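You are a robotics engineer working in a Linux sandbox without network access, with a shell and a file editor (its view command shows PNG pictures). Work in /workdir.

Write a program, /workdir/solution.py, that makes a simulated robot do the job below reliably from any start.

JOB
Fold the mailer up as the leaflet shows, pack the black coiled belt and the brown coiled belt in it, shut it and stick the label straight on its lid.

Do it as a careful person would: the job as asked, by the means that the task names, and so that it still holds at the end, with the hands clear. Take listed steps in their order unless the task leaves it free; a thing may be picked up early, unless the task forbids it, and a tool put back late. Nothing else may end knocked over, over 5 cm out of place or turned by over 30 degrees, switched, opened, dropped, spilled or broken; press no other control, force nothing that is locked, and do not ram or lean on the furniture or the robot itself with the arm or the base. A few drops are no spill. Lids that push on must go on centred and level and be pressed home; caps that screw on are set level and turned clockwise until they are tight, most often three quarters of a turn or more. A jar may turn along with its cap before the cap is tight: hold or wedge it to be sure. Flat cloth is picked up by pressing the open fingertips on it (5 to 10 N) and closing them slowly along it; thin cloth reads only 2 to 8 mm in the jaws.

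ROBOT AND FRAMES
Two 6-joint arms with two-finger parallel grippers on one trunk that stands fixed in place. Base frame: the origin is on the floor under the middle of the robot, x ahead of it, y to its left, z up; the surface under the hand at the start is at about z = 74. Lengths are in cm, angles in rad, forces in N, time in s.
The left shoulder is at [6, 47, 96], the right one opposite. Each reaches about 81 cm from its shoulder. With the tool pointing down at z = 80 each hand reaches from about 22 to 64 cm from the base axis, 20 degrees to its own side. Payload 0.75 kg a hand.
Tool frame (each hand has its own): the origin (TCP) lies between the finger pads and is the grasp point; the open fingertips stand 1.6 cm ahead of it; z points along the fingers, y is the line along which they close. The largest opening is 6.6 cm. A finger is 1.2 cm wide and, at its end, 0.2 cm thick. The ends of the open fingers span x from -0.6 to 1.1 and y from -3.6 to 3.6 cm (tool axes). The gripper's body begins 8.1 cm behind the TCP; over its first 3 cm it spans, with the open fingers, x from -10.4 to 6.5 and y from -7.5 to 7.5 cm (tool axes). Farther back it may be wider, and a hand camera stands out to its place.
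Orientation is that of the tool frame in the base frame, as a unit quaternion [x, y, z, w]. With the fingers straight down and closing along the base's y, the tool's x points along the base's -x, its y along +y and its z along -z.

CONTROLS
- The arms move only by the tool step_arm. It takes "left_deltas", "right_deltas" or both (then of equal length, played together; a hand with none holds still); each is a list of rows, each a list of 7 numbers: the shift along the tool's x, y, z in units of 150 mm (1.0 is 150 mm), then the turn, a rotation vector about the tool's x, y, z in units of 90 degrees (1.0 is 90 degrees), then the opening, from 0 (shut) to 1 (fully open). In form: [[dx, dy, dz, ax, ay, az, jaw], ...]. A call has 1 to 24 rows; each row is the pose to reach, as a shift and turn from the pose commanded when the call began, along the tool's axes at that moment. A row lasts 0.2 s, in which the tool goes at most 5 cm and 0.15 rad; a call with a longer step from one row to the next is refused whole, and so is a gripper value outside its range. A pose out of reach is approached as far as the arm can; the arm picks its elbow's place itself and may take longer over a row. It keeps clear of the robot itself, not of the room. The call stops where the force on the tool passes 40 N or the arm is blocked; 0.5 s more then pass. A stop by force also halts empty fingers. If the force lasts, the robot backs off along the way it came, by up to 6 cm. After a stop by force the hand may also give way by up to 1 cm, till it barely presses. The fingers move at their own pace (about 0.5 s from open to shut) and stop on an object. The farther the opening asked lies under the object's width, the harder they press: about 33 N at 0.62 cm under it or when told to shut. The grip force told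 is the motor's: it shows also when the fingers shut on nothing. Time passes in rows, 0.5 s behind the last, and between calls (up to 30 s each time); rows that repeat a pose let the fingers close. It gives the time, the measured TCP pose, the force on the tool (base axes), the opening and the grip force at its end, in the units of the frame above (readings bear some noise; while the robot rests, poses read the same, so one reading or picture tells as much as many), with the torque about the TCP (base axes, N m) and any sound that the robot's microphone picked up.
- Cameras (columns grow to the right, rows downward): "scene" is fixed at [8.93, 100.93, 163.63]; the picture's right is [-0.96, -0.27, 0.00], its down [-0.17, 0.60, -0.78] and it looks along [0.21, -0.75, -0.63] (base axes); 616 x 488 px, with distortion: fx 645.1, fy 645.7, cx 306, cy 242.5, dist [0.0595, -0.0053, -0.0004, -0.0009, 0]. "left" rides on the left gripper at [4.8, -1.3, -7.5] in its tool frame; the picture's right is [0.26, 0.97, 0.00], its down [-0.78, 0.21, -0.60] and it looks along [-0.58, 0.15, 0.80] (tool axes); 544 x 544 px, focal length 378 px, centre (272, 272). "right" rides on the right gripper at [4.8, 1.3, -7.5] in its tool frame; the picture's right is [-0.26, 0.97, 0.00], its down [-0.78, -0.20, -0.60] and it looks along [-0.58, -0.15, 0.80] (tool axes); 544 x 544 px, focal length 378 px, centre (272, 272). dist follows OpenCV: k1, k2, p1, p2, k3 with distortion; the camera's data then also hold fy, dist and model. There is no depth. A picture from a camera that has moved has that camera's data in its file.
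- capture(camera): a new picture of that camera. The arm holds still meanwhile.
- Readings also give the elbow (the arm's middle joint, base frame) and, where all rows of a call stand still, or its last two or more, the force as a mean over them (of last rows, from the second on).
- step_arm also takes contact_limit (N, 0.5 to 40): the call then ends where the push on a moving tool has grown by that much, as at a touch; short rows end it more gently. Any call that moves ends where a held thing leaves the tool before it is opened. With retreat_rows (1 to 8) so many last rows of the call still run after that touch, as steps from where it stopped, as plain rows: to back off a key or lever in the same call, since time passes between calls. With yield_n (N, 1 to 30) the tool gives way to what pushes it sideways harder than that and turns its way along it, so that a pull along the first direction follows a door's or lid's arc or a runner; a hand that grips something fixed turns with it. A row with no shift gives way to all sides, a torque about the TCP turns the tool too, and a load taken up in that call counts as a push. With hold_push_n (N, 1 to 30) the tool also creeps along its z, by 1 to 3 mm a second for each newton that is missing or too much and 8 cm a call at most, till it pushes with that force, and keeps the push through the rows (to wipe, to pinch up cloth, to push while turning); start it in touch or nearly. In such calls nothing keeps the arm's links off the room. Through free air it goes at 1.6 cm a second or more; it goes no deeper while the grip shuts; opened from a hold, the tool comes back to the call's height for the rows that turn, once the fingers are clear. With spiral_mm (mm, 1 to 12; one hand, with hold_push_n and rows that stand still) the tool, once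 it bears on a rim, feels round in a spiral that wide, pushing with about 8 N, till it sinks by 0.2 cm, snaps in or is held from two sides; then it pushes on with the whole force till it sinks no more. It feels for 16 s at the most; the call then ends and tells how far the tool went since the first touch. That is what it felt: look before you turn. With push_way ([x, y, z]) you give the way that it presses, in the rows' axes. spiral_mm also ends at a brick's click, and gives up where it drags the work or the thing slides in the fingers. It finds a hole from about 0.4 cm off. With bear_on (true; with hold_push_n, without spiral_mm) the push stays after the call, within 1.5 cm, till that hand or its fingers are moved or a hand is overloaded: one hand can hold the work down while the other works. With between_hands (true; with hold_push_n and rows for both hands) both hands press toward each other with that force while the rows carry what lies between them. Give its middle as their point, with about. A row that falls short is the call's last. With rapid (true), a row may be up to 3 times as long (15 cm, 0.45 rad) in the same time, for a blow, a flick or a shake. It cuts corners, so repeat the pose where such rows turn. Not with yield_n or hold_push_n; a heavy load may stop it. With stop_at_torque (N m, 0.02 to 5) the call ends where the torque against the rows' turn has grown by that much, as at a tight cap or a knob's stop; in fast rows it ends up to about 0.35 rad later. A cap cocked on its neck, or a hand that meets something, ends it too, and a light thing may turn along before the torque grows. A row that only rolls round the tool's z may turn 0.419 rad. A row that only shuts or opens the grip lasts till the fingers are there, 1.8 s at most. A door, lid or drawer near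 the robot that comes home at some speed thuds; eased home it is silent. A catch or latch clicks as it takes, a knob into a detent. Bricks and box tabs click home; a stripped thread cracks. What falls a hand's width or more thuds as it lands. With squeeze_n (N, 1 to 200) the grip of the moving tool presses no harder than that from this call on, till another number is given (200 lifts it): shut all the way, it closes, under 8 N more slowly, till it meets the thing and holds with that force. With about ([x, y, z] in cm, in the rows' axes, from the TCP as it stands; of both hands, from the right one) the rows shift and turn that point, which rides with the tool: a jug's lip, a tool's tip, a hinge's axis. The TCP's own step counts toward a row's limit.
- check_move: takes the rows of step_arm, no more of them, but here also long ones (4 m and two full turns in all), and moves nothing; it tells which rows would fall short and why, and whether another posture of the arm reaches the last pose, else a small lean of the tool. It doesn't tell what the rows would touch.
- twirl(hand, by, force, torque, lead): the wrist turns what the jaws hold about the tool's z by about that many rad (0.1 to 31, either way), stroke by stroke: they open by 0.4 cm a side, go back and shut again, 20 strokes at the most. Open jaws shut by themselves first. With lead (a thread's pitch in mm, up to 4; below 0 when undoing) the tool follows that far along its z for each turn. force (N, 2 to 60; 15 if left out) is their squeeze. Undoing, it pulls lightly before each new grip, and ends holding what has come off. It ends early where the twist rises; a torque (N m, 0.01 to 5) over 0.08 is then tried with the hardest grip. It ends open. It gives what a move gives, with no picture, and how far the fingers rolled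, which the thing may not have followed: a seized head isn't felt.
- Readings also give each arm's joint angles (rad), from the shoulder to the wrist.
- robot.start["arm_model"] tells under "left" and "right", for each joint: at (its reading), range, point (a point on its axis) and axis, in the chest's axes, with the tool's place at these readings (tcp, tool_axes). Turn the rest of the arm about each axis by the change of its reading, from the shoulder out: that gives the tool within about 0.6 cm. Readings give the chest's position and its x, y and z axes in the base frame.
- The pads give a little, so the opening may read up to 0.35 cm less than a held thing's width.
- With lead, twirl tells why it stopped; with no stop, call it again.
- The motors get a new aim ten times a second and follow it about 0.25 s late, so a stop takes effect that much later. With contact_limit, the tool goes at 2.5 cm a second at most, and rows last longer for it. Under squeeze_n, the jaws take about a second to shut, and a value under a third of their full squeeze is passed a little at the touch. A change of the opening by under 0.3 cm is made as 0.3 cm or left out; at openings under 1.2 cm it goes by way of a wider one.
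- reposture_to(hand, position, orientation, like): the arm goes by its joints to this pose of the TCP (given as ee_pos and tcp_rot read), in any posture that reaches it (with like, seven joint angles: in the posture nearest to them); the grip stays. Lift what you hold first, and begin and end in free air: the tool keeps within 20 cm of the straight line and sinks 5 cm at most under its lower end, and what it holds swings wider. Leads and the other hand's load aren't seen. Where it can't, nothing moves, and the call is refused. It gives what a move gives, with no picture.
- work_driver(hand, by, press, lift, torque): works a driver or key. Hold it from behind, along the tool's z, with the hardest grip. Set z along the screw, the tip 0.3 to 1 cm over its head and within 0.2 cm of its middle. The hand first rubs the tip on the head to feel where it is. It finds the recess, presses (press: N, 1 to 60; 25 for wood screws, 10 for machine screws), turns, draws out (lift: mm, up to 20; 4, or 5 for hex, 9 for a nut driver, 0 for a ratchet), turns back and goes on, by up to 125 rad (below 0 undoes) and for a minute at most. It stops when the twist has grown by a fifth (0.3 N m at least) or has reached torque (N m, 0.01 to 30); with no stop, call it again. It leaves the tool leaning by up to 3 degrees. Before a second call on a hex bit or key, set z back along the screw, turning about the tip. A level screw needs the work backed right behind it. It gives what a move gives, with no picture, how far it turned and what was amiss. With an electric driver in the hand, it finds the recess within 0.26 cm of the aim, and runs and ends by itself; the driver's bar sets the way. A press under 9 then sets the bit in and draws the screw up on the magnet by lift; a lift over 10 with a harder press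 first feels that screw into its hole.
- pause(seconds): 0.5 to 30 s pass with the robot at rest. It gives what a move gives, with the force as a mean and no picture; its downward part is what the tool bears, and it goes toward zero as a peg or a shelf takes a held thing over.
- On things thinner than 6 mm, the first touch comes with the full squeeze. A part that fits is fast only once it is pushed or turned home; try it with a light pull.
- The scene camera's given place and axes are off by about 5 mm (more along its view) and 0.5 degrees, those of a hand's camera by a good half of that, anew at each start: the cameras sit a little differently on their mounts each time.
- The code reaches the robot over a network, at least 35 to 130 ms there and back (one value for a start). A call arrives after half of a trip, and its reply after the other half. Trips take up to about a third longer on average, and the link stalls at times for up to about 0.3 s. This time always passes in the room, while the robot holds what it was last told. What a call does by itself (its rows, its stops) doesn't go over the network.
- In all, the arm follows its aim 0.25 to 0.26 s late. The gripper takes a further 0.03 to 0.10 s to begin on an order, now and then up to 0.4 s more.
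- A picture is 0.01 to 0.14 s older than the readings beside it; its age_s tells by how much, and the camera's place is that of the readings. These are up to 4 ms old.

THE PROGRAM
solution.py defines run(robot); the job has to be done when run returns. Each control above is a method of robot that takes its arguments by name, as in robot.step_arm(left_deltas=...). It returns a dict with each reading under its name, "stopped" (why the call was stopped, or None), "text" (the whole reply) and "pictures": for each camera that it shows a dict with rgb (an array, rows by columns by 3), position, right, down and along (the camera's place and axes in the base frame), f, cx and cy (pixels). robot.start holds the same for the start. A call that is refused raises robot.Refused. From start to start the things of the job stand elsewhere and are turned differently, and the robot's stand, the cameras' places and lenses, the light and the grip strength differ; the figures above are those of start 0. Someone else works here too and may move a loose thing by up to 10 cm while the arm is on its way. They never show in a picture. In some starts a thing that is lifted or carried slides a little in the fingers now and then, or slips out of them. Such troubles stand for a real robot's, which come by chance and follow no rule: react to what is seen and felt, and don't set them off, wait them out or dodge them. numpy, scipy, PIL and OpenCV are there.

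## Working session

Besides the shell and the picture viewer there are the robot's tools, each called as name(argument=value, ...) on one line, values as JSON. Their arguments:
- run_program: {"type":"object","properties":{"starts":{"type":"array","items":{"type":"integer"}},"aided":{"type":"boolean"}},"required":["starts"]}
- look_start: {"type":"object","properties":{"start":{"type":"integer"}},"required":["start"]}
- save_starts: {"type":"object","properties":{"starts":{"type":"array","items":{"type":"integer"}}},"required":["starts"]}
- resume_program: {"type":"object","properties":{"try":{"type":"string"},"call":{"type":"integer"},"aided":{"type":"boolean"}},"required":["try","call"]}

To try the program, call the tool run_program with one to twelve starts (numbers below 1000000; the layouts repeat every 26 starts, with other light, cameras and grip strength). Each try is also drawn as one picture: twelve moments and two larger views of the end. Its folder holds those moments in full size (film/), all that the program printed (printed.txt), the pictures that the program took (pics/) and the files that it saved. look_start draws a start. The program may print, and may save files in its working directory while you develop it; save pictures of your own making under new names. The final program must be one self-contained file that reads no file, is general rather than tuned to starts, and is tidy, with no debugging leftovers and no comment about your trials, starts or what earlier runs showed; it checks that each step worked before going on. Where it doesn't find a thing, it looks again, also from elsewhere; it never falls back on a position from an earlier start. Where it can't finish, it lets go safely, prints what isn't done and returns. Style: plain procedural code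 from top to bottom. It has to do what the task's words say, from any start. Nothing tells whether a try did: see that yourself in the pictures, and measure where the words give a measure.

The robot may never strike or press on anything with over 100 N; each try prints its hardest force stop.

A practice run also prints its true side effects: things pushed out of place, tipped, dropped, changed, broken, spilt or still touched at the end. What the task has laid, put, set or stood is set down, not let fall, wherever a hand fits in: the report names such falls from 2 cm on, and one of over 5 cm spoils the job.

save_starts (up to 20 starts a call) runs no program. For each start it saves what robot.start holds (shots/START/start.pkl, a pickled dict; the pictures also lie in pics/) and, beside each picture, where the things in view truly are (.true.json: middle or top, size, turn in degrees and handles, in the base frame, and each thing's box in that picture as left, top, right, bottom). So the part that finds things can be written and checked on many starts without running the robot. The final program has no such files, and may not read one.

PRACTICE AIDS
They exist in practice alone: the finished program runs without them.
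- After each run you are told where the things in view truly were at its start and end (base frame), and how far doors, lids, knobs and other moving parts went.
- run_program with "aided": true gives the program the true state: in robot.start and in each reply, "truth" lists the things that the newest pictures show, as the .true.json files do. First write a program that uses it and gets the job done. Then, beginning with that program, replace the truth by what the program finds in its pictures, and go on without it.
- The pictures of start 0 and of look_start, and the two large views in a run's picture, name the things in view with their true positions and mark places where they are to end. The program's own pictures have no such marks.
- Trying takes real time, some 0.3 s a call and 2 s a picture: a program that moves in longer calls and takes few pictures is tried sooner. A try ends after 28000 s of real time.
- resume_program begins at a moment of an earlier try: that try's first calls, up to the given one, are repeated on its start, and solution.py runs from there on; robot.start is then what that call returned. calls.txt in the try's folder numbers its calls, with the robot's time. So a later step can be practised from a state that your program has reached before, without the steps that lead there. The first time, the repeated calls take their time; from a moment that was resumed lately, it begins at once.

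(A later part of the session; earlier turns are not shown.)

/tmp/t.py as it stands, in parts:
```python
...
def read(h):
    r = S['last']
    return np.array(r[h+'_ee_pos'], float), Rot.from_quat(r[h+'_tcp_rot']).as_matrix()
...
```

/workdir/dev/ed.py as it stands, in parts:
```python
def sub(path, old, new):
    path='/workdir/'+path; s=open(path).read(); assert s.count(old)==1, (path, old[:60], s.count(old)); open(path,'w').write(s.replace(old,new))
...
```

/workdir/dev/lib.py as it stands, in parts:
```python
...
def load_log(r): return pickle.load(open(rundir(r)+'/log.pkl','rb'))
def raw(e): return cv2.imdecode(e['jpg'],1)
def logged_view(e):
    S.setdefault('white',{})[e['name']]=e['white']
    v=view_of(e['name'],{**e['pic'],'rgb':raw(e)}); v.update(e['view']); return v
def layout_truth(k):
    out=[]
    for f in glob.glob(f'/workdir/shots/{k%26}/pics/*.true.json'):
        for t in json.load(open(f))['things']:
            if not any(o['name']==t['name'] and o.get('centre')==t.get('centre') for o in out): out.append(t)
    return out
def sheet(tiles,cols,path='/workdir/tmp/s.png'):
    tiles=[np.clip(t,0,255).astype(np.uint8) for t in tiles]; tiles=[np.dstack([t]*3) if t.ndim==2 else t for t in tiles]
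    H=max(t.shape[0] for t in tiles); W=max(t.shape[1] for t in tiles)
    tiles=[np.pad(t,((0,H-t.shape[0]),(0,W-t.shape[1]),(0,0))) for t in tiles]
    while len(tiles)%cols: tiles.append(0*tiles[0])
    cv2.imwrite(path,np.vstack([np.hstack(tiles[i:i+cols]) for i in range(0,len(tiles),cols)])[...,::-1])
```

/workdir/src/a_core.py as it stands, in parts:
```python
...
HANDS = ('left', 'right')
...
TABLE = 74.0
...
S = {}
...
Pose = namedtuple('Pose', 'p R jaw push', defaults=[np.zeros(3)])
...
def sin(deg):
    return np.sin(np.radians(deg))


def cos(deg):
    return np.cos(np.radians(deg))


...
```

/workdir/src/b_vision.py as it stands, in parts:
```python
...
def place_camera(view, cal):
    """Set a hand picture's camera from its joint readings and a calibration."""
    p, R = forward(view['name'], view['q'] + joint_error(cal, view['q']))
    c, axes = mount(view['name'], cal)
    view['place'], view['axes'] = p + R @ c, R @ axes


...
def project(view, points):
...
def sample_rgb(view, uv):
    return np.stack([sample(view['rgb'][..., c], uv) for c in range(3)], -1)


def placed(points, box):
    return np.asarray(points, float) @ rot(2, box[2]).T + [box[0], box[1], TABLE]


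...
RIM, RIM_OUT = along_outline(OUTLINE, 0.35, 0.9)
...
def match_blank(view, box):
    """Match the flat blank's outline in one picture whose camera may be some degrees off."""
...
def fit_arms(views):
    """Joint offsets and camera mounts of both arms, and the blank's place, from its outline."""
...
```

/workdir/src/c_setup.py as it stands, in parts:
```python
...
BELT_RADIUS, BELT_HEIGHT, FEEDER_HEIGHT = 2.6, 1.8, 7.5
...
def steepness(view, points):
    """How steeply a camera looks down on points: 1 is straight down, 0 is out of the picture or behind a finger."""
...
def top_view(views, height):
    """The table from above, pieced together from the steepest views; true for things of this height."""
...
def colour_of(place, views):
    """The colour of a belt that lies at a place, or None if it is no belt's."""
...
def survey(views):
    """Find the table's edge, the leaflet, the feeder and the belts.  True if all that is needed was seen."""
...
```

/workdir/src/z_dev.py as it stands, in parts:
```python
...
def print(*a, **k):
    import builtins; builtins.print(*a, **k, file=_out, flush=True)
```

```bash
cd /workdir && cat src/i_shut.py src/y_main.py src/z_dev.py dev/full.py dev/lib.py
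```

```text
# ---------------------------------------------------------------- the lid

LID_TOP = 6.25


def crease_lid(h):
    """Push the lid most of the way down, so that it stays half shut."""
    def pushing(fold, force=3):
        push = np.interp(fold['lid'], [0, 30], [0, force]) * axes(h, 'lid', fold)[:, 2]
        return at(h, spot(h, 'lid', [19.2, 1, -0.5], fold), pitched(X, np.interp(fold['lid'], [0, 60], [12, 0]), 1, 18),
                  push=push)
    start = {'lid': angle(h, 'lid') - 9}
    travel(h, raised(pushing(start, 0), 5))
    move(**{h: pushing(start, 0)})
    expect(h, start)
    bend(h, [{'lid': 35}, {'lid': 72 + 3 * S['effort']}], pushing, step=1)
    peek('creased', h)
    wait(4)
    bend(h, [{'lid': 24}], lambda fold: pushing(fold, 0))
    lift_off(h, 4)
    expect(h, {'lid': 36})


def tuck_in(h):
    """Set the fingers astride the lid's end, bend the tuck flap between them and steer it in behind the front wall."""
    def on_lid(fold, lean, jaw, push):
        return at(h, spot(h, 'lid', [18.0, 1, -0.05], fold), pitched(X, lean, 1, 18), jaw, 1, push)

    def astride(fold):
        way = spot(h, 'lid', [18.0, 1, -0.05], fold) - spot(h, 'tuck', [23.8, 1, -0.05], fold)
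        return on_lid(fold, -np.degrees(np.arctan2(way[2], way[0])), np.linalg.norm(way) / GAP,
                      np.interp(fold['tuck'], [75, 115], [0, 3]) * X)

    def pressing(fold):
        return on_lid(fold, np.interp(fold['lid'], [70, 80], [-30, 0]), np.interp(fold['lid'], [70, 80], [0.6, 0.8]), -5 * Z)
    travel(h, drawn_back(astride(bent(h, {})), 4))
    move(step=0.8, **{h: astride(bent(h, {}))})
    peek('astride', h)
    bend(h, [{'lid': 49, 'tuck': angle(h, 'tuck') + 8}], astride, step=0.5)
    peek('pressed', h)
    bend(h, [{'lid': 51, 'tuck': 116 + 3 * S['effort']}], astride, step=0.5)
    peek('bent', h)
    bend(h, [{'lid': 70, 'tuck': 112}], astride, step=0.5)
    peek('in', h)
    bend(h, [{'lid': 88, 'tuck': 90}], pressing, step=0.8)
    peek('down', h)
    lift_off(h, 4)
    expect(h, {'left wing': 90, 'right wing': 90})


def press_lid(h):
    hold(h, [-3.3, 2, LID_TOP], leaning(10, 30, 0), 15 + 4 * S['effort'])
    expect(h, {'lid': 90})
    lift_off(h)


def hold_for_lid(h):
    hold(h, [0, 8.1, LID_TOP], leaning(-10, 41, 90), 20)


def shut_mailer(h):
    do(h, hold_for_lid, crease_lid, lambda: angle(h, 'lid') > 27)
    do(h, hold_for_lid, tuck_in, lambda: angle(h, 'lid') > 68 and angle(h, 'lid') + angle(h, 'tuck') > 172)
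    release(OTHER[h])
    press_lid(h)
    observe(h)


# ---------------------------------------------------------------- the label

LABEL_PLACE = np.array([0.0, -2.2, LID_TOP + 0.05])


def measure_label(view):
    return True


def peeling_way(pitch, side):
    """Poses that run the lower finger under the label's free end, lift it, pinch it and peel the label up."""
    u = rot(2, S['label'][2])[:, 0]
    R, end = pitched(-u, pitch, 1, side), np.array([*S['label'][:2], TABLE + FEEDER_HEIGHT]) - 4 * u
    under, wide = end + 1.4 * (sin(pitch) * u - cos(pitch) * Z) - 0.6 * Z, (1.4 * cos(pitch) + 1.7) / sin(pitch) / GAP
    held = end + (2.35 - 1.1 * sin(pitch)) * u + 0.8 * cos(pitch) * Z
    way = [(under - 3 * R[:, 2], wide), (under, wide), (under + 1.5 * Z + 0.1 * u, wide), (held, 0.3), (held, 0.0),
           (held + 7 * ((1 - sin(pitch)) * u + cos(pitch) * Z), 0.0)]
    return [Pose(point - R @ tip_in_tool(jaw, 1), R, jaw) for point, jaw in way]


def peeling_lean():
    """How far the hand best leans back and to one side as it takes the label."""
    def cost(lean):
        way = peeling_way(*lean)
        return (strain('right', *stacked(way)).max() + cramp(hand_gap(hand_points(way[0])).min(), 1.2)
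                + ((lean[0] - 52) / 25) ** 2 + ((lean[1] - 5) / 40) ** 2)
    return min(((pitch, side) for pitch in range(36, 57, 4) for side in range(-35, 36, 5)), key=cost)


def peel_label(h):
    """Take the label so that it stands straight out of the fingers."""
    middle = np.array([*S['label'][:2], TABLE + FEEDER_HEIGHT])
    if not measure_label(watch(h, middle, np.array([-0.1, 0, 1]), 24)):
        raise Trouble('the label is not where it was')
    map_room()
    S['peeled'] = peeling_lean()
    note('lean', S['peeled'])
    first, *way, last = peeling_way(*S['peeled'])
    travel(h, first)
    move(step=0.5, rest=2, **{h: way})
    S[h]['holds'] = 'label'
    peek('pinched', h)
    move(step=0.5, **{h: last})
    move(step=1, **{h: raised(last, 4)})


def lay_label(h):
    """Set the label's far end on the lid and lower the rest; the other hand holds it while the fingers slip out."""
    R, far = pitched(-X, 60, -1, -(S.get('peeled') or peeling_lean())[1]), mirror(h) @ LABEL_PLACE + 4.1 * X

    def laying(a, up=0, jaw=0, back=0):
        return at(h, far + 6.8 * np.array([-cos(a), 0, sin(a)]) + up * Z - back * X, R, jaw, -1)
    travel(h, laying(30, 2.5))
    if 'rehearsal' not in S:
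        middle = to_base(LABEL_PLACE + 4 * Z + X)
        track([watch(OTHER[h], middle, box_axes() @ way, 24) for way in ([0.3, 0.75, 0.6], [0.35, 0.35, 0.87])])
    move(step=0.4, **{h: [laying(30, -0.1), laying(20), laying(12), laying(6)]})
    hold(OTHER[h], LABEL_PLACE + 2.5 * X, leaning(10, 38, 0), 10)
    move(rest=1, **{h: laying(6, 0, 0.25)})
    S[h]['holds'] = None
    move(step=0.4, **{h: [laying(6, 0, 0.25, 1.5), laying(6, 0.8, 0.25, 3.5), laying(6, 3, 0.25, 4.5)]})
    release(OTHER[h])
    park(h)


def press_label(h):
    for x in (3, 0, -3):
        point = mirror(h) @ LABEL_PLACE + x * X
        level = touch_down(h, point, leaning(0, 0), 0.55)
        move(rest=3, **{h: at(h, [*point[:2], level], leaning(0, 0), 0.55, push=-10 * Z)})
        lift_off(h)


def stick_label():
    observe('right')
    peel_label('right')
    lay_label('right')
    press_label('left')
    observe('left')


# ---------------------------------------------------------------- the job

TO_PACK = ('black', 'brown')


def back_off():
    """Let go of the mailer, draw both hands back and look at it afresh."""
    for h in HANDS:
        for _ in range(3):
            try:
                release(h)
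                move(step=1.5, options=dict(squeeze_n=200), **{h: drawn_back(S[h]['goal'], 5)})
                park(h)
                break
            except (Trouble, S['robot'].Refused) as trouble:
                print(f'Backing off: {trouble}')
    observe('left')


def ensure(what, done, step, *args):
    """Try a step, harder each time, until it is seen to be done."""
    for S['effort'] in range(4):
        if done():
            return
        try:
            step(*args)
        except (Trouble, S['robot'].Refused) as trouble:
            print(f'Trying to {what}: {trouble}')
            back_off()
    if not done():
        raise Trouble('could not ' + what)


def get_ready():
    S['box'] = find_blank([view_of(name, pic) for name, pic in S['reply']['pictures'].items()])
    move(step=4, left=park_pose('left'), right=park_pose('right'))
    views = calibrate()
    if not survey(views + overview()):
        raise Trouble('survey')


def clear_belts_away():
    busy = busy_area()
    for colour in sorted(TO_PACK, key=lambda colour: -busy.query(S['belts'][colour])[0]):
        ensure(f'put the {colour} belt aside', lambda: busy.query(S['belts'][colour])[0] > 4.2, move_belt, colour, busy)


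def lock_side(h):
    ensure(f'lock the {h} wall', lambda: h in S['locked'] and side_stands(h), build_side, h)


def fold_first_corner():
    ensure('raise the back wall', lambda: S['fold']['back'] > 35, raise_back_wall)
    ensure('stand the front wall up', lambda: S['fold']['front'] > 81 - 2 * S['effort'], stand_front_wall, 'left')
    ensure('stand the back wall up', lambda: S['fold']['back'] > 75, stand_back_wall, 'left')
    lock_side('left')


def fold_the_rest():
    lock_side('right')
    for h in HANDS[::-1]:
        ensure(f'fold the {h} wing', lambda: angle(h, 'tuck') > 52 and angle(h, 'wing') > 86, fold_lid_flaps, h)


def make_room_to_finish():
    take_over('right')
    make_room((release, 'right'), (lower_into_mailer, 'left', 1), (lower_into_mailer, 'left', -1), (shut_mailer, 'left'),
              (lay_label, 'right'), (press_label, 'left'))
    release('right')
    park('right')
    observe('left')


def pack_belts():
    for colour in TO_PACK:
        ensure(f'pack the {colour} belt', lambda: colour not in S['belts'], pack_belt, colour)


def shut_lid():
    ensure('shut the lid', lambda: S['fold']['lid'] > 86, shut_mailer, 'left')


def run(robot):
    begin(robot)
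    for step in (get_ready, clear_belts_away, fold_first_corner, fold_the_rest, make_room_to_finish, pack_belts, shut_lid, stick_label):
        step()
    for h in HANDS:
        park(h)




# ================================================================ development hooks
import pickle, sys, copy
np.set_printoptions(precision=2, suppress=True, linewidth=160)
LOG, MOVES, WARNED = [], [], {}
NAMES = {'front': 'front wall', 'back': 'back wall', 'lid': 'lid', 'tuck': 'tuck flap'}
for _h in HANDS:
    NAMES.update({_h + ' ' + a: _h + ' ' + b for a, b in (('front ear', 'front ear'), ('back ear', 'back ear'), ('wing', 'lid wing'), ('outer', 'outer wall'), ('top', 'wall top'), ('inner', 'inner wall'))})
def dry(): return 'DRY' in globals()
_PLAIN = {'do', 'fold_first_corner', 'fold_the_rest', 'lock_side', 'note', 'peek', 'watch', 'track', 'make_room', 'place_cost', 'best_place', 'rehearse', 'move', 'send', 'go_on', 'look', 'tag', 'warn', 'run', '<module>', 'ensure', '<lambda>', '<listcomp>', '<dictcomp>', 'capture', 'step_arm', 'pause', 'check_path', 'bend', 'check_fold', 'observe', '_note', 'main'}
def tag(n=2):
    f = sys._getframe(1); names = []
    while f:
        if f.f_globals is globals() and f.f_code.co_name not in _PLAIN and not f.f_code.co_name.startswith('_'): names.append(f.f_code.co_name)
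        f = f.f_back
    return '/'.join(names[:n][::-1])
def warn(kind, who, level=0, *rest):
    key = (kind, who[:1], tag(3).replace('fold_mailer/', ''))
    if key not in WARNED or level < WARNED[key][0]: WARNED[key] = (level, *rest)
class Spy:
    def __init__(s, robot): s.r = robot; s.start = robot.start; s.Refused = robot.Refused; s.n = 0; s.last = None
    def _note(s, reply):
        s.n += 1; s.last = reply
        if reply.get('truth'): S['truth'] = reply['truth']
        for k in reply if 'time_s' in reply and not dry() else ():
            if k not in s.start and not any(w in k for w in ('mean force', 'joints allow', 'truth', 'stops so far')):
                print('  **', tag(), 't=%.0f' % reply['time_s'], k[:32], ':', str(reply[k])[:70])
        return reply
    def capture(s, **k): return s._note(s.r.capture(**k))
    def step_arm(s, **k): return s._note(s.r.step_arm(**k))
    def pause(s, **k): return s._note(s.r.pause(**k))
_begin, _look, _send = begin, look, send
def begin(robot): _begin(Spy(robot))
def look(name):
    view = _look(name); reply = S['robot'].last
    if not dry():
        LOG.append(dict(name=name, jpg=cv2.imencode('.jpg', reply['pictures'][name]['rgb'], [cv2.IMWRITE_JPEG_QUALITY, 96, cv2.IMWRITE_JPEG_SAMPLING_FACTOR, cv2.IMWRITE_JPEG_SAMPLING_FACTOR_444])[1], pic={k: v for k, v in reply['pictures'][name].items() if k != 'rgb'},
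                    view={k: v for k, v in view.items() if k not in ('rgb', 'grey', 'warm')}, fold=dict(S['fold']), white=S['white'][name], call=S['robot'].n,
                    truth=reply.get('truth'), box=np.array(S.get('box', [0, 0, 0])), tag=tag(3), t=S['reply']['time_s'], hands={h: (*true_pose(h), gap(h) / GAP) for h in HANDS}))
    return view
def send(paths, options):
    if dry() and 'check_path' in globals():
        for h, path in paths.items(): check_path(h, path)
    out = _send(paths, options); reply = S['reply']
    MOVES.append({h: dict(sent=S[h]['sent'], read=read_pose(h), F=reply[h+'_contact_force'], gap=gap(h), goal=tuple(S[h]['goal']), true=true_pose(h), stopped=out[0], tag=tag(3), t=reply['time_s'], moved=h in paths, box=np.array(S.get('box', [0, 0, 0])), call=S['robot'].n) for h in HANDS})
    return out
def T():
    return {t['name']: t for t in S.get('truth') or S['robot'].start.get('truth') or []}
def now(name):
    return T().get('mailer ' + NAMES[name], {}).get('now', np.nan)
def true_box():
    m = T()['mailer']; return np.array([*m['centre'][:2], np.radians(m['yaw'] + 90)])
def short(n): return ''.join(w[0] for w in n.split()) if ' ' in n else n
def force(h):
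    return mirror(h) @ box_axes().T @ np.array(S['reply'][h + '_contact_force'])
def save_state(name):
    d = {k: (dict(v, goal=tuple(v['goal'])) if k in HANDS else v) for k, v in S.items() if k not in ('robot', 'reply', 'room')}
    d['calls'] = S['robot'].n
    pickle.dump(d, open(name + '.pkl', 'wb'))
def load_state(path):
    S.update(pickle.load(open(path, 'rb')))
    S['robot'].n = S.pop('calls')
    for h in HANDS: S[h]['goal'] = Pose(*S[h]['goal'])
    if 'leaflet' in S: map_room()
def resume(robot, path):
    spy = Spy(robot); spy.start = {**spy.start, **robot.pause(seconds=0.5)}; _begin(spy); load_state(path)
def dump():
    if not dry(): pickle.dump(LOG, open('log.pkl', 'wb')); pickle.dump(MOVES, open('moves.pkl', 'wb'))
def real(): return 'rehearsal' not in S
def note(*a):
    if real() and (not dry() or a[0] == 'drag'): print('  >>' if dry() else '   ', tag(), *[round(float(x), 2) if isinstance(x, (float, np.floating)) else x for x in a])
def truth_of(entries):
    seen = {}
    for e in entries:
        for t in e['truth'] or []:
            if t['name'] != 'coiled belt': seen[t['name']] = t
    fold = {n: seen['mailer ' + k]['now'] for n, k in NAMES.items() if 'mailer ' + k in seen}
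    m = seen.get('mailer')
    return fold, m and np.array([*m['centre'][:2], np.radians(m['yaw'] + 90)]), m and m['tilt'], seen
def fold_text(f): return ' '.join('%s=%.0f' % (short(n), a) for n, a in f.items() if abs(a) > 0.9)
def peek(what, h):
    if real() and not dry() and AIDED():
        look(h); f, b, tilt, _ = truth_of(LOG[-1:]); g = S[h]['goal']
        print('    peek', what, fold_text({n: a for n, a in f.items() if n.split()[-1] in PEEK and n.split()[0] != OTHER[h]}), 'F', force(h), 'gap', gap(h), 'off', mirror(h) @ (to_box(true_pose(h)[0]) - to_box(g.p)))
PEEK = ['lid', 'tuck', 'front', 'back', 'outer', 'top', 'inner', 'ear']
def AIDED(): return bool(S.get('truth') or S['robot'].start.get('truth'))
USE = dict(track=False, belt=False, label=False)
_track, _measure_belt, _measure_label, _calibrate, _best_place = track, measure_belt, measure_label, calibrate, best_place
def calibrate():
    views = _calibrate()
    if AIDED(): S['gauge'] = S['box'] - truth_of(LOG)[1]
    return views
def track(views):
    if dry(): return
    before, old = dict(S['fold']), S['box']
    for e in LOG[-len(views):]: e['group'] = S['robot'].n
    if USE['track'] or not AIDED(): _track(views)
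    text = ''
    if AIDED():
        f, b, tilt, _ = truth_of(LOG[-len(views):])
        if b is not None: b = b + S['gauge']; b[2] = old[2] + wrap(b[2] - old[2])
        if USE['track']: text = ' ERR %s %s' % (None if b is None else (S['box'] - b) * [1, 1, 57.3], ' '.join('%s%+.0f' % (short(n), S['fold'][n] - a) for n, a in f.items() if abs(S['fold'][n] - a) > 5))
        else:
            S['fold'] = {**S['fold'], **f}
            if b is not None: S['box'] = b
        if tilt: text += ' tilt %s' % tilt
    print('%s t=%.0f #%d moved %s |' % (tag(), S['reply']['time_s'], S['robot'].n, np.round((S['box'] - old) * [1, 1, 57.3], 1)), ' '.join('%s=%.0f' % (short(n), a) for n, a in S['fold'].items() if abs(a - before[n]) > 2.5), text)
    if 'peeled' in S and AIDED() and 'label' in truth_of(LOG[-2:])[3]:
        t = truth_of(LOG[-2:])[3]['label']; print('    label', to_box(np.array(t['centre']) + [*S['gauge'][:2], 0]), round(t['yaw'] + 90 - np.degrees(S['box'][2])), t['tilt'], t['foot_top_z'])
    save_state('s%d' % S['robot'].n)
def measure_belt(view, place):
    if dry(): return place, 20.
    LOG[-1]['belt'] = place
    if USE['belt'] or not AIDED(): return _measure_belt(view, place)
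    B = [t for t in LOG[-1]['truth'] or [] if t['name'] == 'coiled belt' and np.linalg.norm(t['centre'][:2] - place) < 3]
    return (B[0]['centre'][:2] + S['gauge'][:2], B[0]['yaw']) if B else (place, None)
def measure_label(view):
    if dry(): return True
    LOG[-1]['label'] = S['label']
    if USE['label'] or not AIDED(): return _measure_label(view)
    t = truth_of(LOG)[3]['label']; S['label'] = np.r_[t['centre'][:2] + S['gauge'][:2], np.radians(t['yaw'] + 90)]
    return True
def best_place(steps, later=()):
    c, new = _best_place(steps, later)
    if real() and later and (new is not S['box'] or c > 0.5): print('  >>', steps[-1][0].__name__, *[s[1:] for s in steps[-1:]], np.round(new * [1, 1, 57.3], 1) if new is not S['box'] else 'stay', round(c, 2))
    return c, new
_out = open('out.txt', 'w') if __name__ != '__main__' else None
def print(*a, **k):
    import builtins; builtins.print(*a, **k, file=_out, flush=True)
_run = run
def run(robot):
    try: _run(robot)
    except Trouble as e: print('TROUBLE', e)
    finally: dump()
"""shared helpers for offline work"""
import pickle,sys,glob,json,numpy as np,cv2,os,time
for _f in sorted(glob.glob('/workdir/src/[a-y]_*.py'))+['/workdir/src/z_dev.py']: exec(compile(open(_f).read(),_f,'exec'),globals())
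def rundir(r):
    r=str(r); return r if os.path.isdir(r) else sorted(glob.glob('/workdir/runs/'+r+('' if '_' in r else '_*')))[0]
def load_log(r): return pickle.load(open(rundir(r)+'/log.pkl','rb'))
def raw(e): return cv2.imdecode(e['jpg'],1)
def logged_view(e):
    S.setdefault('white',{})[e['name']]=e['white']
    v=view_of(e['name'],{**e['pic'],'rgb':raw(e)}); v.update(e['view']); return v
def layout_truth(k):
    out=[]
    for f in glob.glob(f'/workdir/shots/{k%26}/pics/*.true.json'):
        for t in json.load(open(f))['things']:
            if not any(o['name']==t['name'] and o.get('centre')==t.get('centre') for o in out): out.append(t)
    return out
def sheet(tiles,cols,path='/workdir/tmp/s.png'):
    tiles=[np.clip(t,0,255).astype(np.uint8) for t in tiles]; tiles=[np.dstack([t]*3) if t.ndim==2 else t for t in tiles]
    H=max(t.shape[0] for t in tiles); W=max(t.shape[1] for t in tiles)
    tiles=[np.pad(t,((0,H-t.shape[0]),(0,W-t.shape[1]),(0,0))) for t in tiles]
    while len(tiles)%cols: tiles.append(0*tiles[0])
    cv2.imwrite(path,np.vstack([np.hstack(tiles[i:i+cols]) for i in range(0,len(tiles),cols)])[...,::-1])
```

```bash
cd /workdir && for s in 104 105 108 109 110 112 113 116 121 126; do echo "=== $s"; cat runs/079_start$s/out.txt | cut -c1-220 | head -70; done 2>&1 | head -210
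```

```text
=== 104
    calibrate/calibrate calibrated 0.55
  >> pick_up_back_wall ('left',) [33.5  4.6  3.6] 0.0
    raise_back_wall/drag drag ([-3, 18], np.float64(0.1)) ([3, 18], np.float64(0.1))
raise_back_wall t=191 #84 moved [-1.9  0.1 -8.1] |  
=== 105
  ** calibrate/calibrate t=40 right hand out of reach, approac : row 10 (row 10: joint 5 at its end (1 is at the shoulder); short by 0.
    calibrate/calibrate calibrated 0.49
  >> pick_up_back_wall ('left',) [30.7  6.5 -5. ] 0.01
    raise_back_wall/drag drag ([-3, 18], np.float64(0.1)) ([0, 18], np.float64(0.1))
raise_back_wall t=173 #83 moved [  4.9  -2.  -15.1] |  
=== 108
    calibrate/calibrate calibrated 0.53
    pick_up_back_wall/pry pry -0.29 45.0 0.08
  >> crease_back_wall ('left',) [42.   6.1 -9. ] 0.19
raise_back_wall t=209 #99 moved [-1.2  0.  -8. ] | back=72 lbe=24 
=== 109
    calibrate/calibrate calibrated 0.4
  >> pick_up_back_wall ('left',) stay 1.03
    pick_up_back_wall/pry pry -0.36 45.0 -0.07
  >> crease_back_wall ('left',) [44.1 -0.4 -3.4] 0.05
raise_back_wall t=169 #84 moved [-0.9 -1.3 -2.9] | back=72 
=== 110
    calibrate/calibrate calibrated 0.5
  >> pick_up_back_wall ('left',) [36.  -1.1 14. ] 0.0
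    raise_back_wall/drag drag ([-3, 18], np.float64(0.1)) ([-3, 18], np.float64(0.1))
raise_back_wall t=178 #81 moved [ 0.8  0.2 -3. ] |  
=== 112
    calibrate/calibrate calibrated 0.6
  >> pick_up_back_wall ('left',) [36.6 -2.4 15.4] 0.02
    raise_back_wall/drag drag ([-3, 18], np.float64(0.1)) ([3, 12], np.float64(0.1))
raise_back_wall t=167 #80 moved [  0.3   0.9 -10.1] |  
=== 113
    calibrate/calibrate calibrated 0.48
  >> pick_up_back_wall ('left',) [36.   3.5  7.7] 0.33
    raise_back_wall/drag drag ([-3, 18], np.float64(0.1)) ([-3, 18], np.float64(0.1))
raise_back_wall t=171 #80 moved [ 0.3  0.4 -3. ] |  
=== 116
    calibrate/calibrate calibrated 0.55
  >> pick_up_back_wall ('left',) [29.2  7.9 -0.9] 0.08
    raise_back_wall/drag drag ([3, 18], np.float64(0.1)) ([3, 18], np.float64(0.1))
raise_back_wall t=135 #67 moved [-1.  -0.9  2. ] |  
    pick_up_back_wall/pry pry -0.31 45.0 0.02
  >> crease_back_wall ('left',) [ 42.2   5.  -10.9] 0.0
raise_back_wall t=202 #98 moved [-1.1  0.4 -9. ] | back=71 lbe=26 
raise_back_wall t=228 #106 moved [-0.1 -0.3 -3. ] |  
    pry_front_wall/pry pry -0.2 66.0 -0.47
stand_front_wall t=264 #126 moved [ 0.1 -0.2 -1. ] | front=28 
stand_front_wall t=305 #140 moved [ 0.1 -0.1  0. ] | rfe=-13 
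  >> overfold_back_wall ('left',) [36.2 -2.2  0.2] 0.06
    stand_back_wall/drag drag ([-3, 18], np.float64(0.1)) ([-3, 18], np.float64(0.1))
stand_back_wall t=371 #164 moved [ 0.9  1.4 -3.1] | back=50 lfe=-13 
stand_back_wall t=427 #181 moved [-0.1 -0.1  0. ] |  
  >> fold_ears ('left',) [35.  -0.9 -6.9] 0.01
    build_side/drag drag ([-3, 18], np.float64(0.1)) ([-3, 18], np.float64(0.1))
build_side t=483 #204 moved [0.4 0.1 1. ] | lbe=-16 
build_side t=548 #226 moved [-0.1 -0.2 -1. ] | front=78 back=69 lfe=80 
build_side t=579 #238 moved [ 0.2 -0.2 -1. ] |  
build_side t=599 #248 moved [0. 0. 0.] |  
    lift_side_wall/pry pry -0.13 50.0 0.25
build_side t=647 #270 moved [ 0.1 -0.1 -1. ] | li=11 
    build_side/roll_side_wall squeezed 0.84 [-0.9   8.3   2.76]
  ** build_side/roll_side_wall t=667 heard : click
build_side t=683 #284 moved [-0.1  0.   1. ] | front=88 back=88 li=96 
build_side/take_over t=711 #294 moved [0.  0.1 0. ] | lfe=89 lt=86 
  >> fold_ears ('right',) [37.5  8.8  4.2] 0.0
build_side t=735 #302 moved [-0.3 -0.2 -0. ] | lt=89 li=92 
build_side t=788 #320 moved [-0.1  0.2  0. ] | lt=95 li=86 rfe=81 
    lift_side_wall/pry pry 0.09 50.0 -0.63
build_side t=842 #344 moved [0.  0.2 0. ] | rfe=85 
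  ** build_side/roll_side_wall t=858 stopped in row 1 (right hand) : the held thing left the tool; the commanded pose is now the measured o
    build_side/roll_side_wall squeezed 1.65 [-0.83  8.06  2.96]
    build_side/roll_side_wall squeezed 1.38 [-0.88  8.19  2.56]
    build_side/roll_side_wall squeezed 0.84 [-0.91  8.46  1.88]
  ** build_side/roll_side_wall t=869 heard : click
build_side t=883 #361 moved [-0.2  0.1 -1. ] | ri=96 
  >> fold_tuck_flap ('right',) [38.9  9.1 11.1] 0.0
fold_lid_flaps t=906 #369 moved [0.1 0.3 1. ] |  
fold_lid_flaps t=946 #381 moved [0.2 0.1 2. ] | lid=-1 tuck=66 
fold_lid_flaps t=981 #392 moved [-1.4 -0.7 -7. ] | lid=1 rw=35 
Trying to fold the right wing: fold wing did not work
back_off t=1004 #401 moved [1.  0.2 3. ] |  
fold_lid_flaps/take_over t=1029 #410 moved [-0.3  0.3 -1. ] |  
fold_lid_flaps t=1063 #421 moved [0.  0.1 1. ] |  
fold_lid_flaps/take_over t=1084 #429 moved [0.2 0.1 0. ] | rfe=90 rt=84 
fold_lid_flaps t=1124 #441 moved [ 0.  0. -1.] | rt=88 ri=92 
  >> press_label ('left',) [41.7  8.5  9.1] 0.0
make_room_to_finish t=1142 #447 moved [-0.2  0.1  0. ] |  
make_room_to_finish t=1157 #453 moved [-0.1  0.   0. ] |  
pack_belts/pack_belt t=1199 #471 moved [0.  0.1 0. ] |  
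=== 121
    calibrate/calibrate calibrated 0.44
  >> pick_up_back_wall ('left',) [35.3  2.5  8.4] 0.01
    raise_back_wall/drag drag ([-3, 18], np.float64(0.1)) ([-3, 12], np.float64(0.1))
raise_back_wall t=142 #67 moved [ 0.5  0.8 -8.1] |  
  >> pick_up_back_wall ('left',) [35.8  2.3  8.4] 0.07
    raise_back_wall/drag drag ([-3, 18], np.float64(0.1)) ([-3, 18], np.float64(0.1))
raise_back_wall t=191 #88 moved [ 0.2  0.2 -2. ] |  
    pick_up_back_wall/pry pry -0.14 45.0 -0.03
  >> crease_back_wall ('left',) [46.  10.5 -5.7] 0.05
raise_back_wall t=258 #119 moved [ 0.4 -1.1  1. ] |  
raise_back_wall t=282 #127 moved [-0.1 -0.7 -3. ] |  
    pry_front_wall/pry pry -0.25 66.0 -0.5
stand_front_wall t=313 #146 moved [ 0.1 -0.2  0. ] | front=28 
stand_front_wall t=349 #159 moved [ 0.  -0.1 -1. ] | lfe=-13 rfe=-13 
  >> overfold_back_wall ('left',) [47.4  9.4  7.4] 0.0
    stand_back_wall/drag drag ([-3, 18], np.float64(0.1)) ([-3, 18], np.float64(0.1))
stand_back_wall t=412 #183 moved [ 0.   0.4 -2. ] | back=50 
stand_back_wall t=460 #198 moved [-0.2 -0.1  0. ] | rbe=-6 
build_side t=516 #220 moved [ 0.  -0.1  0. ] | front=78 back=72 lfe=84 
build_side t=541 #231 moved [ 0.3 -0.1 -2. ] |  
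build_side t=560 #241 moved [0. 0. 0.] |  
    lift_side_wall/pry pry 0.27 50.0 -0.84
build_side t=606 #263 moved [ 0.1 -0.1 -1. ] |  
    build_side/roll_side_wall squeezed 1.67 [-0.74  8.28  2.72]
    build_side/roll_side_wall squeezed 0.81 [-0.76  8.65  1.92]
  ** build_side/roll_side_wall t=627 heard : click
build_side t=640 #278 moved [0. 0. 0.] | back=88 lt=83 li=96 
build_side/take_over t=668 #289 moved [ 0.2 -0.1  0. ] | lfe=89 
  >> fold_ears ('right',) [35.8 13.3  6.4] 0.01
build_side t=694 #298 moved [0.3 0.2 1. ] |  
build_side t=745 #315 moved [-0.2  0.1  0. ] | rfe=82 
  >> press_side_wall ('right',) [53.9 -4.4  3.3] 0.06
build_side t=772 #324 moved [-0.5 -0.1  0. ] |  
    lift_side_wall/pry pry -0.13 50.0 -1.04
build_side t=819 #346 moved [0.2 0.  0. ] | rfe=85 
    build_side/roll_side_wall squeezed 1.76 [-1.05  7.66  3.06]
    build_side/roll_side_wall squeezed 1.38 [-1.05  7.88  2.48]
    build_side/roll_side_wall squeezed 0.84 [-0.96  8.05  1.85]
  ** build_side/roll_side_wall t=843 heard : click
build_side t=856 #362 moved [0.  0.1 0. ] | lt=90 li=90 rt=82 ri=97 
fold_lid_flaps t=895 #374 moved [0.2 0.1 1. ] | lid=-1 tuck=66 
  >> fold_wing ('right',) [49.8 -1.3  0.3] 0.0
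fold_lid_flaps t=917 #382 moved [-0.1 -0.3 -1. ] |  
fold_lid_flaps t=951 #393 moved [0.  0.1 0. ] |  
fold_lid_flaps/take_over t=972 #401 moved [-0.1 -0.1  1. ] | rfe=90 
fold_lid_flaps t=1010 #413 moved [ 0.  -0.1  0. ] |  
  >> press_label ('left',) [41.6  7.3 12.4] 0.0
make_room_to_finish t=1028 #419 moved [ 0.2  0.  -1. ] |  
make_room_to_finish t=1044 #425 moved [0.  0.1 0. ] |  
pack_belts/pack_belt t=1091 #444 moved [0. 0. 0.] |  
=== 126
    calibrate/calibrate calibrated 0.47
  >> pick_up_back_wall ('left',) [32.   1.2  7.1] 0.0
    raise_back_wall/drag drag ([0, 18], np.float64(0.1)) ([-3, 18], np.float64(0.1))
raise_back_wall t=131 #66 moved [ 3.4  0.7 13.1] |  
  >> pick_up_back_wall ('left',) [32.4 -2.1 12.1] 0.0
    raise_back_wall/drag drag ([-3, 18], np.float64(0.1)) ([-3, 18], np.float64(0.1))
raise_back_wall t=174 #86 moved [1.2 0.9 1. ] |  
  >> pick_up_back_wall ('left',) [31.6  0.8  5.1] 0.0
    raise_back_wall/drag drag ([-3, 18], np.float64(0.1)) ([-3, 18], np.float64(0.1))
raise_back_wall t=215 #105 moved [ 0.4 -0.6  0. ] |  
    pick_up_back_wall/pry pry -0.05 45.0 -0.03
  >> crease_back_wall ('left',) [44.   5.2 -6.9] 0.02
raise_back_wall t=280 #134 moved [ 0.1 -1.2  1. ] |  
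raise_back_wall t=305 #142 moved [ 0.6 -0.6  0. ] | lbe=29 
    pry_front_wall/pry pry 0.07 66.0 -0.57
  ** pry_front_wall/pry t=329 stopped in row 5 (right hand) : the force on the tool passed its limit at 40 N (the readings are from 
Trying to stand the front wall up: stopped in row 5 (right hand): the force on the tool passed its limit at 40 N (the readings are from after the stop); the commanded pose is now the measured one
back_off t=351 #166 moved [ 0.  -0.2 -1. ] | front=29 
stand_front_wall t=397 #183 moved [0.1 0.  0. ] | rfe=-18 
  >> overfold_back_wall ('left',) [43.8  5.2  1.2] 0.0
    stand_back_wall/drag drag ([-3, 18], np.float64(0.1)) ([-3, 18], np.float64(0.1))
stand_back_wall t=461 #207 moved [ 0.3 -0.5 -2. ] | lfe=-18 
stand_back_wall t=516 #224 moved [-0.3  0.   1. ] |  
build_side t=579 #247 moved [-0.1 -0.2  0. ] | front=80 back=71 lfe=84 
build_side t=610 #259 moved [ 0.2  0.  -1. ] | front=89 
build_side t=629 #269 moved [ 0.  -0.1  0. ] |  
    lift_side_wall/pry pry 0.08 50.0 -1.08
build_side t=677 #291 moved [ 0.1 -0.1 -1. ] |  
    build_side/roll_side_wall squeezed 0.85 [-0.74  8.44  2.48]
  ** build_side/roll_side_wall t=697 heard : click
build_side t=712 #305 moved [0. 0. 0.] | back=88 li=97 
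build_side/take_over t=740 #315 moved [ 0.  -0.1  0. ] | lfe=89 lt=86 
build_side t=792 #332 moved [0.1 0.2 1. ] | lt=95 li=86 rfe=81 
  >> press_side_wall ('right',) [45.1  4.4  3.1] 0.0
build_side t=815 #340 moved [-0.2 -0.1 -1. ] |  
    lift_side_wall/pry pry -0.0 50.0 -0.68
build_side t=869 #364 moved [0.  0.1 0. ] | front=86 rfe=84 
    build_side/roll_side_wall squeezed 1.74 [-0.91  8.06  2.8 ]
    build_side/roll_side_wall squeezed 0.85 [-0.88  8.46  2.35]
  ** build_side/roll_side_wall t=891 heard : click
build_side t=904 #379 moved [ 0.  -0.1  0. ] | ri=96 
fold_lid_flaps t=946 #391 moved [0.1 0.1 1. ] | lid=-1 tuck=67 
fold_lid_flaps t=980 #402 moved [0.  0.1 0. ] | rw=100 
fold_lid_flaps/take_over t=1001 #410 moved [ 0.  -0.2  0. ] | front=89 rfe=89 rt=86 
fold_lid_flaps t=1039 #422 moved [ 0.  -0.1  0. ] | lw=100 rt=90 ri=90 
  >> press_label ('left',) [43.   8.2 27.2] 0.13
make_room_to_finish t=1055 #428 moved [ 0.3 -0.4 -1.1] |  
make_room_to_finish t=1069 #434 moved [0.  0.1 0. ] |  
pack_belts/pack_belt t=1111 #452 moved [0. 0. 0.] |  
```

```bash
cd /workdir && cat dev/ed.py && python3 - <<'E'
import sys; sys.path.insert(0,'dev')
from ed import *
sub('src/z_dev.py', "d = {k: (dict(v, goal=tuple(v['goal'])) if k in HANDS else v) for k, v in S.items() if k not in ('robot', 'reply', 'room')}",
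 "d = {k: ({a: ('Pose', tuple(b)) if isinstance(b, Pose) else b for a, b in v.items()} if k in HANDS else v) for k, v in S.items() if k not in ('robot', 'reply', 'room')}")
sub('src/z_dev.py', "    for h in HANDS: S[h]['goal'] = Pose(*S[h]['goal'])",
 "    for h in HANDS:\n        S[h] = {a: Pose(*b[1]) if isinstance(b, tuple) and isinstance(b[0], str) else b for a, b in S[h].items()}\n        S[h]['goal'] = Pose(*S[h]['goal'])")
E
cat > tmp/t1.py <<'E'
exec(open('/workdir/dev/lib.py').read())
import builtins; print=builtins.print
L=load_log('079_start129')
print(len(L),[ (e['name'],e['call']) for e in L], L[0]['box'])
print([t for t in layout_truth(129) if t['name']=='mailer'][0])
sheet([cv2.resize(raw(e),(300,300)) for e in L],5)
E
python3 tmp/t1.py
```

```text
def sub(path, old, new):
    path='/workdir/'+path; s=open(path).read(); assert s.count(old)==1, (path, old[:60], s.count(old)); open(path,'w').write(s.replace(old,new))
def span(path, a, b, new):
    path='/workdir/'+path; s=open(path).read(); i=s.index(a); j=s.index(b,i) if b else len(s); open(path,'w').write(s[:i]+new+s[j:])
14 [('left', 3), ('left', 5), ('left', 7), ('left', 9), ('left', 11), ('left', 13), ('left', 15), ('right', 18), ('right', 20), ('right', 22), ('right', 25), ('right', 27), ('right', 29), ('right', 31)] [39.   -1.5  -0.99]
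{'name': 'mailer', 'centre': [37.7, -1.6, 74.1], 'size': [17.6, 10.3, 0.3], 'yaw': -147.0, 'tilt': 0, 'foot_top_z': [74.0, 74.3], 'box': [304, 255, 390, 326]}
```

View /workdir/tmp/s.png

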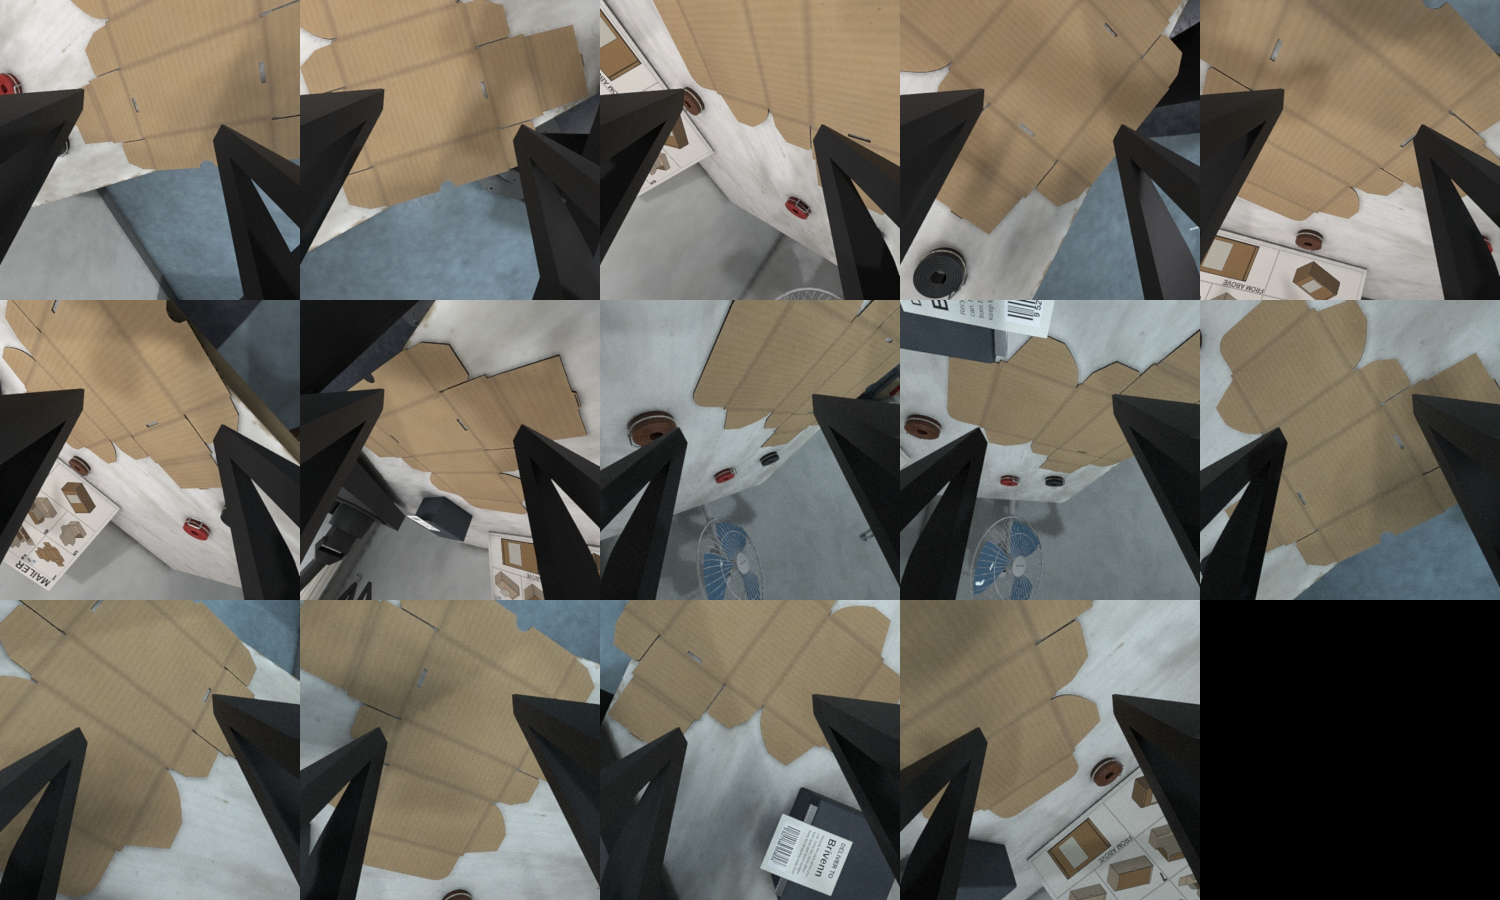

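```bash
cd /workdir && cat > tmp/t1.py <<'E'
exec(open('/workdir/dev/lib.py').read())
import builtins; print=builtins.print
for r in sorted(glob.glob('runs/079_*')):
    L=load_log(r); out=[]
    for e in L[:14]:
        v=logged_view(e); m=match_blank(v,e['box'])
        pts=placed(RIM,e['box']); vis=(steepness(v,pts)>0).sum()
        out.append('%s/%d'%(0 if m is None else len(m[0]),vis))
    print(r[-3:],' '.join(out))
E
python3 tmp/t1.py
cat > tmp/t2.py <<'E'
exec(open('/workdir/dev/lib.py').read())
import builtins; print=builtins.print
L=load_log('079_start107')
V=[logged_view(e) for e in L]
S['box']=L[0]['box']
for h in HANDS: S[h]={}
for v in V[:14]: v['match']=match_blank(v,S['box'])
print(fit_arms(V[:14]))
for v in V: place_camera(v,S[v['name']]['cal'])
print(survey(V),S['label'],S['belts'],S['edge'])
print([(t['name'],t['centre']) for t in layout_truth(107) if 'mailer ' not in t['name']])
sheet([cv2.resize(top_view(V,z)*200,None,fx=2.7,fy=2.7) for z in (1.8,7.5)],2)
E
python3 tmp/t2.py
```

```text
104 136/135 134/158 108/89 141/119 153/135 127/137 214/194 244/227 189/181 186/171 146/124 157/141 0/107 87/69
105 163/168 144/130 120/108 139/109 128/120 187/190 227/195 200/195 205/230 232/229 119/128 147/142 125/113 142/121
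107 145/163 102/101 168/173 149/116 175/163 134/115 191/174 173/193 134/143 143/126 139/123 106/108 100/94 129/126
108 89/80 97/79 103/91 156/119 131/111 184/162 180/193 256/246 121/105 134/126 106/107 106/97 74/52 108/99
109 166/153 128/107 176/143 188/157 172/148 183/170 215/203 261/213 213/170 183/146 190/159 148/124 128/112 209/176
110 208/196 133/111 142/138 103/77 136/149 162/139 202/172 244/206 257/234 252/222 174/149 120/105 130/120 128/108
112 175/167 111/107 97/121 132/116 178/154 163/146 196/184 150/145 151/130 127/119 111/108 105/114 127/100 157/135
113 139/127 101/94 132/110 147/155 176/181 170/143 211/176 263/215 243/207 143/150 155/145 98/106 120/106 182/157
116 100/98 195/176 105/88 134/138 208/188 180/152 219/227 216/223 114/91 136/140 131/117 115/140 115/95 147/175
121 243/231 110/94 98/95 184/176 145/124 197/158 229/204 257/224 165/181 146/141 152/135 142/105 117/102 146/115
126 176/159 124/107 79/65 105/85 199/183 155/148 178/196 231/190 247/218 169/149 233/230 133/119 122/101 129/120
129 0/95 142/138 0/103 100/116 125/114 0/160 0/206 159/204 221/218 210/207 128/122 169/135 158/102 102/93
0.5631168992976588
False [ 33.   -30.5    0.31] {'red': array([42.5, 36. ]), 'brown': array([34. , 23.5])} (array([1., 0.]), np.float64(18.0))
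[('mailer', [34.5, -0.2, 74.1]), ('coiled belt', [57.8, 29.9, 74.9]), ('coiled belt', [34.8, 22.9, 74.9]), ('label', [34.4, -30.5, 81.5]), ('coiled belt', [43.4, 35.8, 74.9])]
```

View /workdir/tmp/s.png

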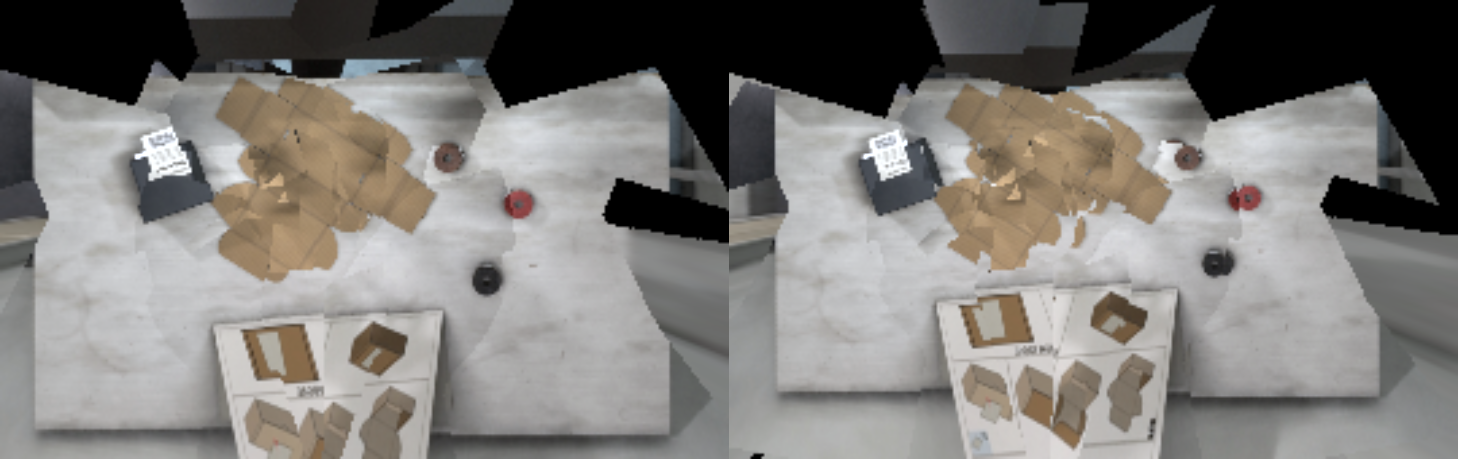

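```bash
cd /workdir && cat >> tmp/t2.py <<'E'
for place in ([57.3,30],[34,23.5],[42.5,36]):
    ring = np.array([[place[0] + 1.8 * cos(a), place[1] + 1.8 * sin(a), TABLE + BELT_HEIGHT] for a in range(0, 360, 15)])
    print(place,colour_of(np.array(place),V))
    for v in V:
        if steepness(v,ring).min()>0.3: print('  ',v['name'],round(steepness(v,ring).min(),2),np.median(sample_rgb(v, project(v, ring)), 0))
print(S['white'])
for r in sorted(glob.glob('runs/079_*')):
    L=load_log(r); W={e['name']:e['white'] for e in L}
    # table colour next to the blank
    out=[]
    for h in HANDS:
        c=[]
        for e in L[:14]:
            if e['name']==h:
                v=logged_view(e); pts=placed(RIM+3*RIM_OUT,e['box']); pts=pts[(steepness(v,pts)>0)&(pts[:,0]>25)]
                px=sample_rgb(v,project(v,pts)); c.append(px[px.mean(1)>90])
        c=np.vstack(c); c=c/c.mean(1,keepdims=True); w=c[:,0]-c[:,2]; out.append(np.median(c[w<np.percentile(w,50)],0))
    print(r[-3:],W['left'],W['right'],'table',out)
E
python3 tmp/t2.py | tail -32
```

```text
0.5631168992976588
False [ 33.   -30.5    0.31] {'red': array([42.5, 36. ]), 'brown': array([34. , 23.5])} (array([1., 0.]), np.float64(18.0))
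[('mailer', [34.5, -0.2, 74.1]), ('coiled belt', [57.8, 29.9, 74.9]), ('coiled belt', [34.8, 22.9, 74.9]), ('label', [34.4, -30.5, 81.5]), ('coiled belt', [43.4, 35.8, 74.9])]
[57.3, 30] black
   left 0.36 [34.76 33.96 34.13]
   left 0.85 [37.11 37.24 38.31]
[34, 23.5] brown
   left 0.47 [68.03 47.88 36.9 ]
   left 0.74 [62.94 42.95 33.13]
   left 0.94 [82.83 65.56 61.02]
   right 0.64 [75.2  51.27 38.52]
[42.5, 36] red
   left 0.96 [78.07 29.4  28.91]
   left 0.97 [115.09  58.32  58.81]
{'left': array([1.07, 1.02, 0.91], dtype=float32), 'right': array([1.07, 1.01, 0.92], dtype=float32)}
104 [1.04 1.02 0.94] [1.03 1.02 0.95] table [array([0.99, 1.  , 1.01], dtype=float32), array([0.99, 1.  , 1.01], dtype=float32)]
105 [1.06 1.01 0.94] [1.06 1.01 0.93] table [array([0.99, 1.  , 1.01], dtype=float32), array([1., 1., 1.], dtype=float32)]
107 [1.07 1.02 0.91] [1.07 1.01 0.92] table [array([0.99, 1.  , 1.01], dtype=float32), array([0.99, 1.  , 1.01], dtype=float32)]
108 [1.07 1.01 0.92] [1.08 1.01 0.91] table [array([0.99, 1.  , 1.01], dtype=float32), array([1., 1., 1.], dtype=float32)]
109 [1.04 1.01 0.95] [1.03 1.01 0.95] table [array([0.99, 1.  , 1.01], dtype=float32), array([0.99, 1.  , 1.  ], dtype=float32)]
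110 [1.06 1.02 0.91] [1.05 1.02 0.92] table [array([1.  , 1.  , 1.01], dtype=float32), array([1., 1., 1.], dtype=float32)]
112 [1.05 1.01 0.94] [1.03 1.02 0.95] table [array([0.99, 1.  , 1.  ], dtype=float32), array([1.  , 1.  , 1.01], dtype=float32)]
113 [1.01 1.02 0.97] [0.97 1.01 1.02] table [array([0.99, 1.  , 1.01], dtype=float32), array([1., 1., 1.], dtype=float32)]
116 [1.   0.99 1.01] [0.96 1.   1.03] table [array([0.99, 1.  , 1.01], dtype=float32), array([0.99, 1.  , 1.01], dtype=float32)]
121 [1.03 1.   0.97] [1.01 1.01 0.98] table [array([0.99, 1.  , 1.01], dtype=float32), array([1., 1., 1.], dtype=float32)]
126 [1.   1.01 0.98] [0.99 1.01 1.  ] table [array([0.99, 1.  , 1.01], dtype=float32), array([1., 1., 1.], dtype=float32)]
129 [0.89 1.02 1.1 ] [0.97 1.01 1.02] table [array([1.13, 0.98, 0.89], dtype=float32), array([0.99, 1.  , 1.01], dtype=float32)]
```

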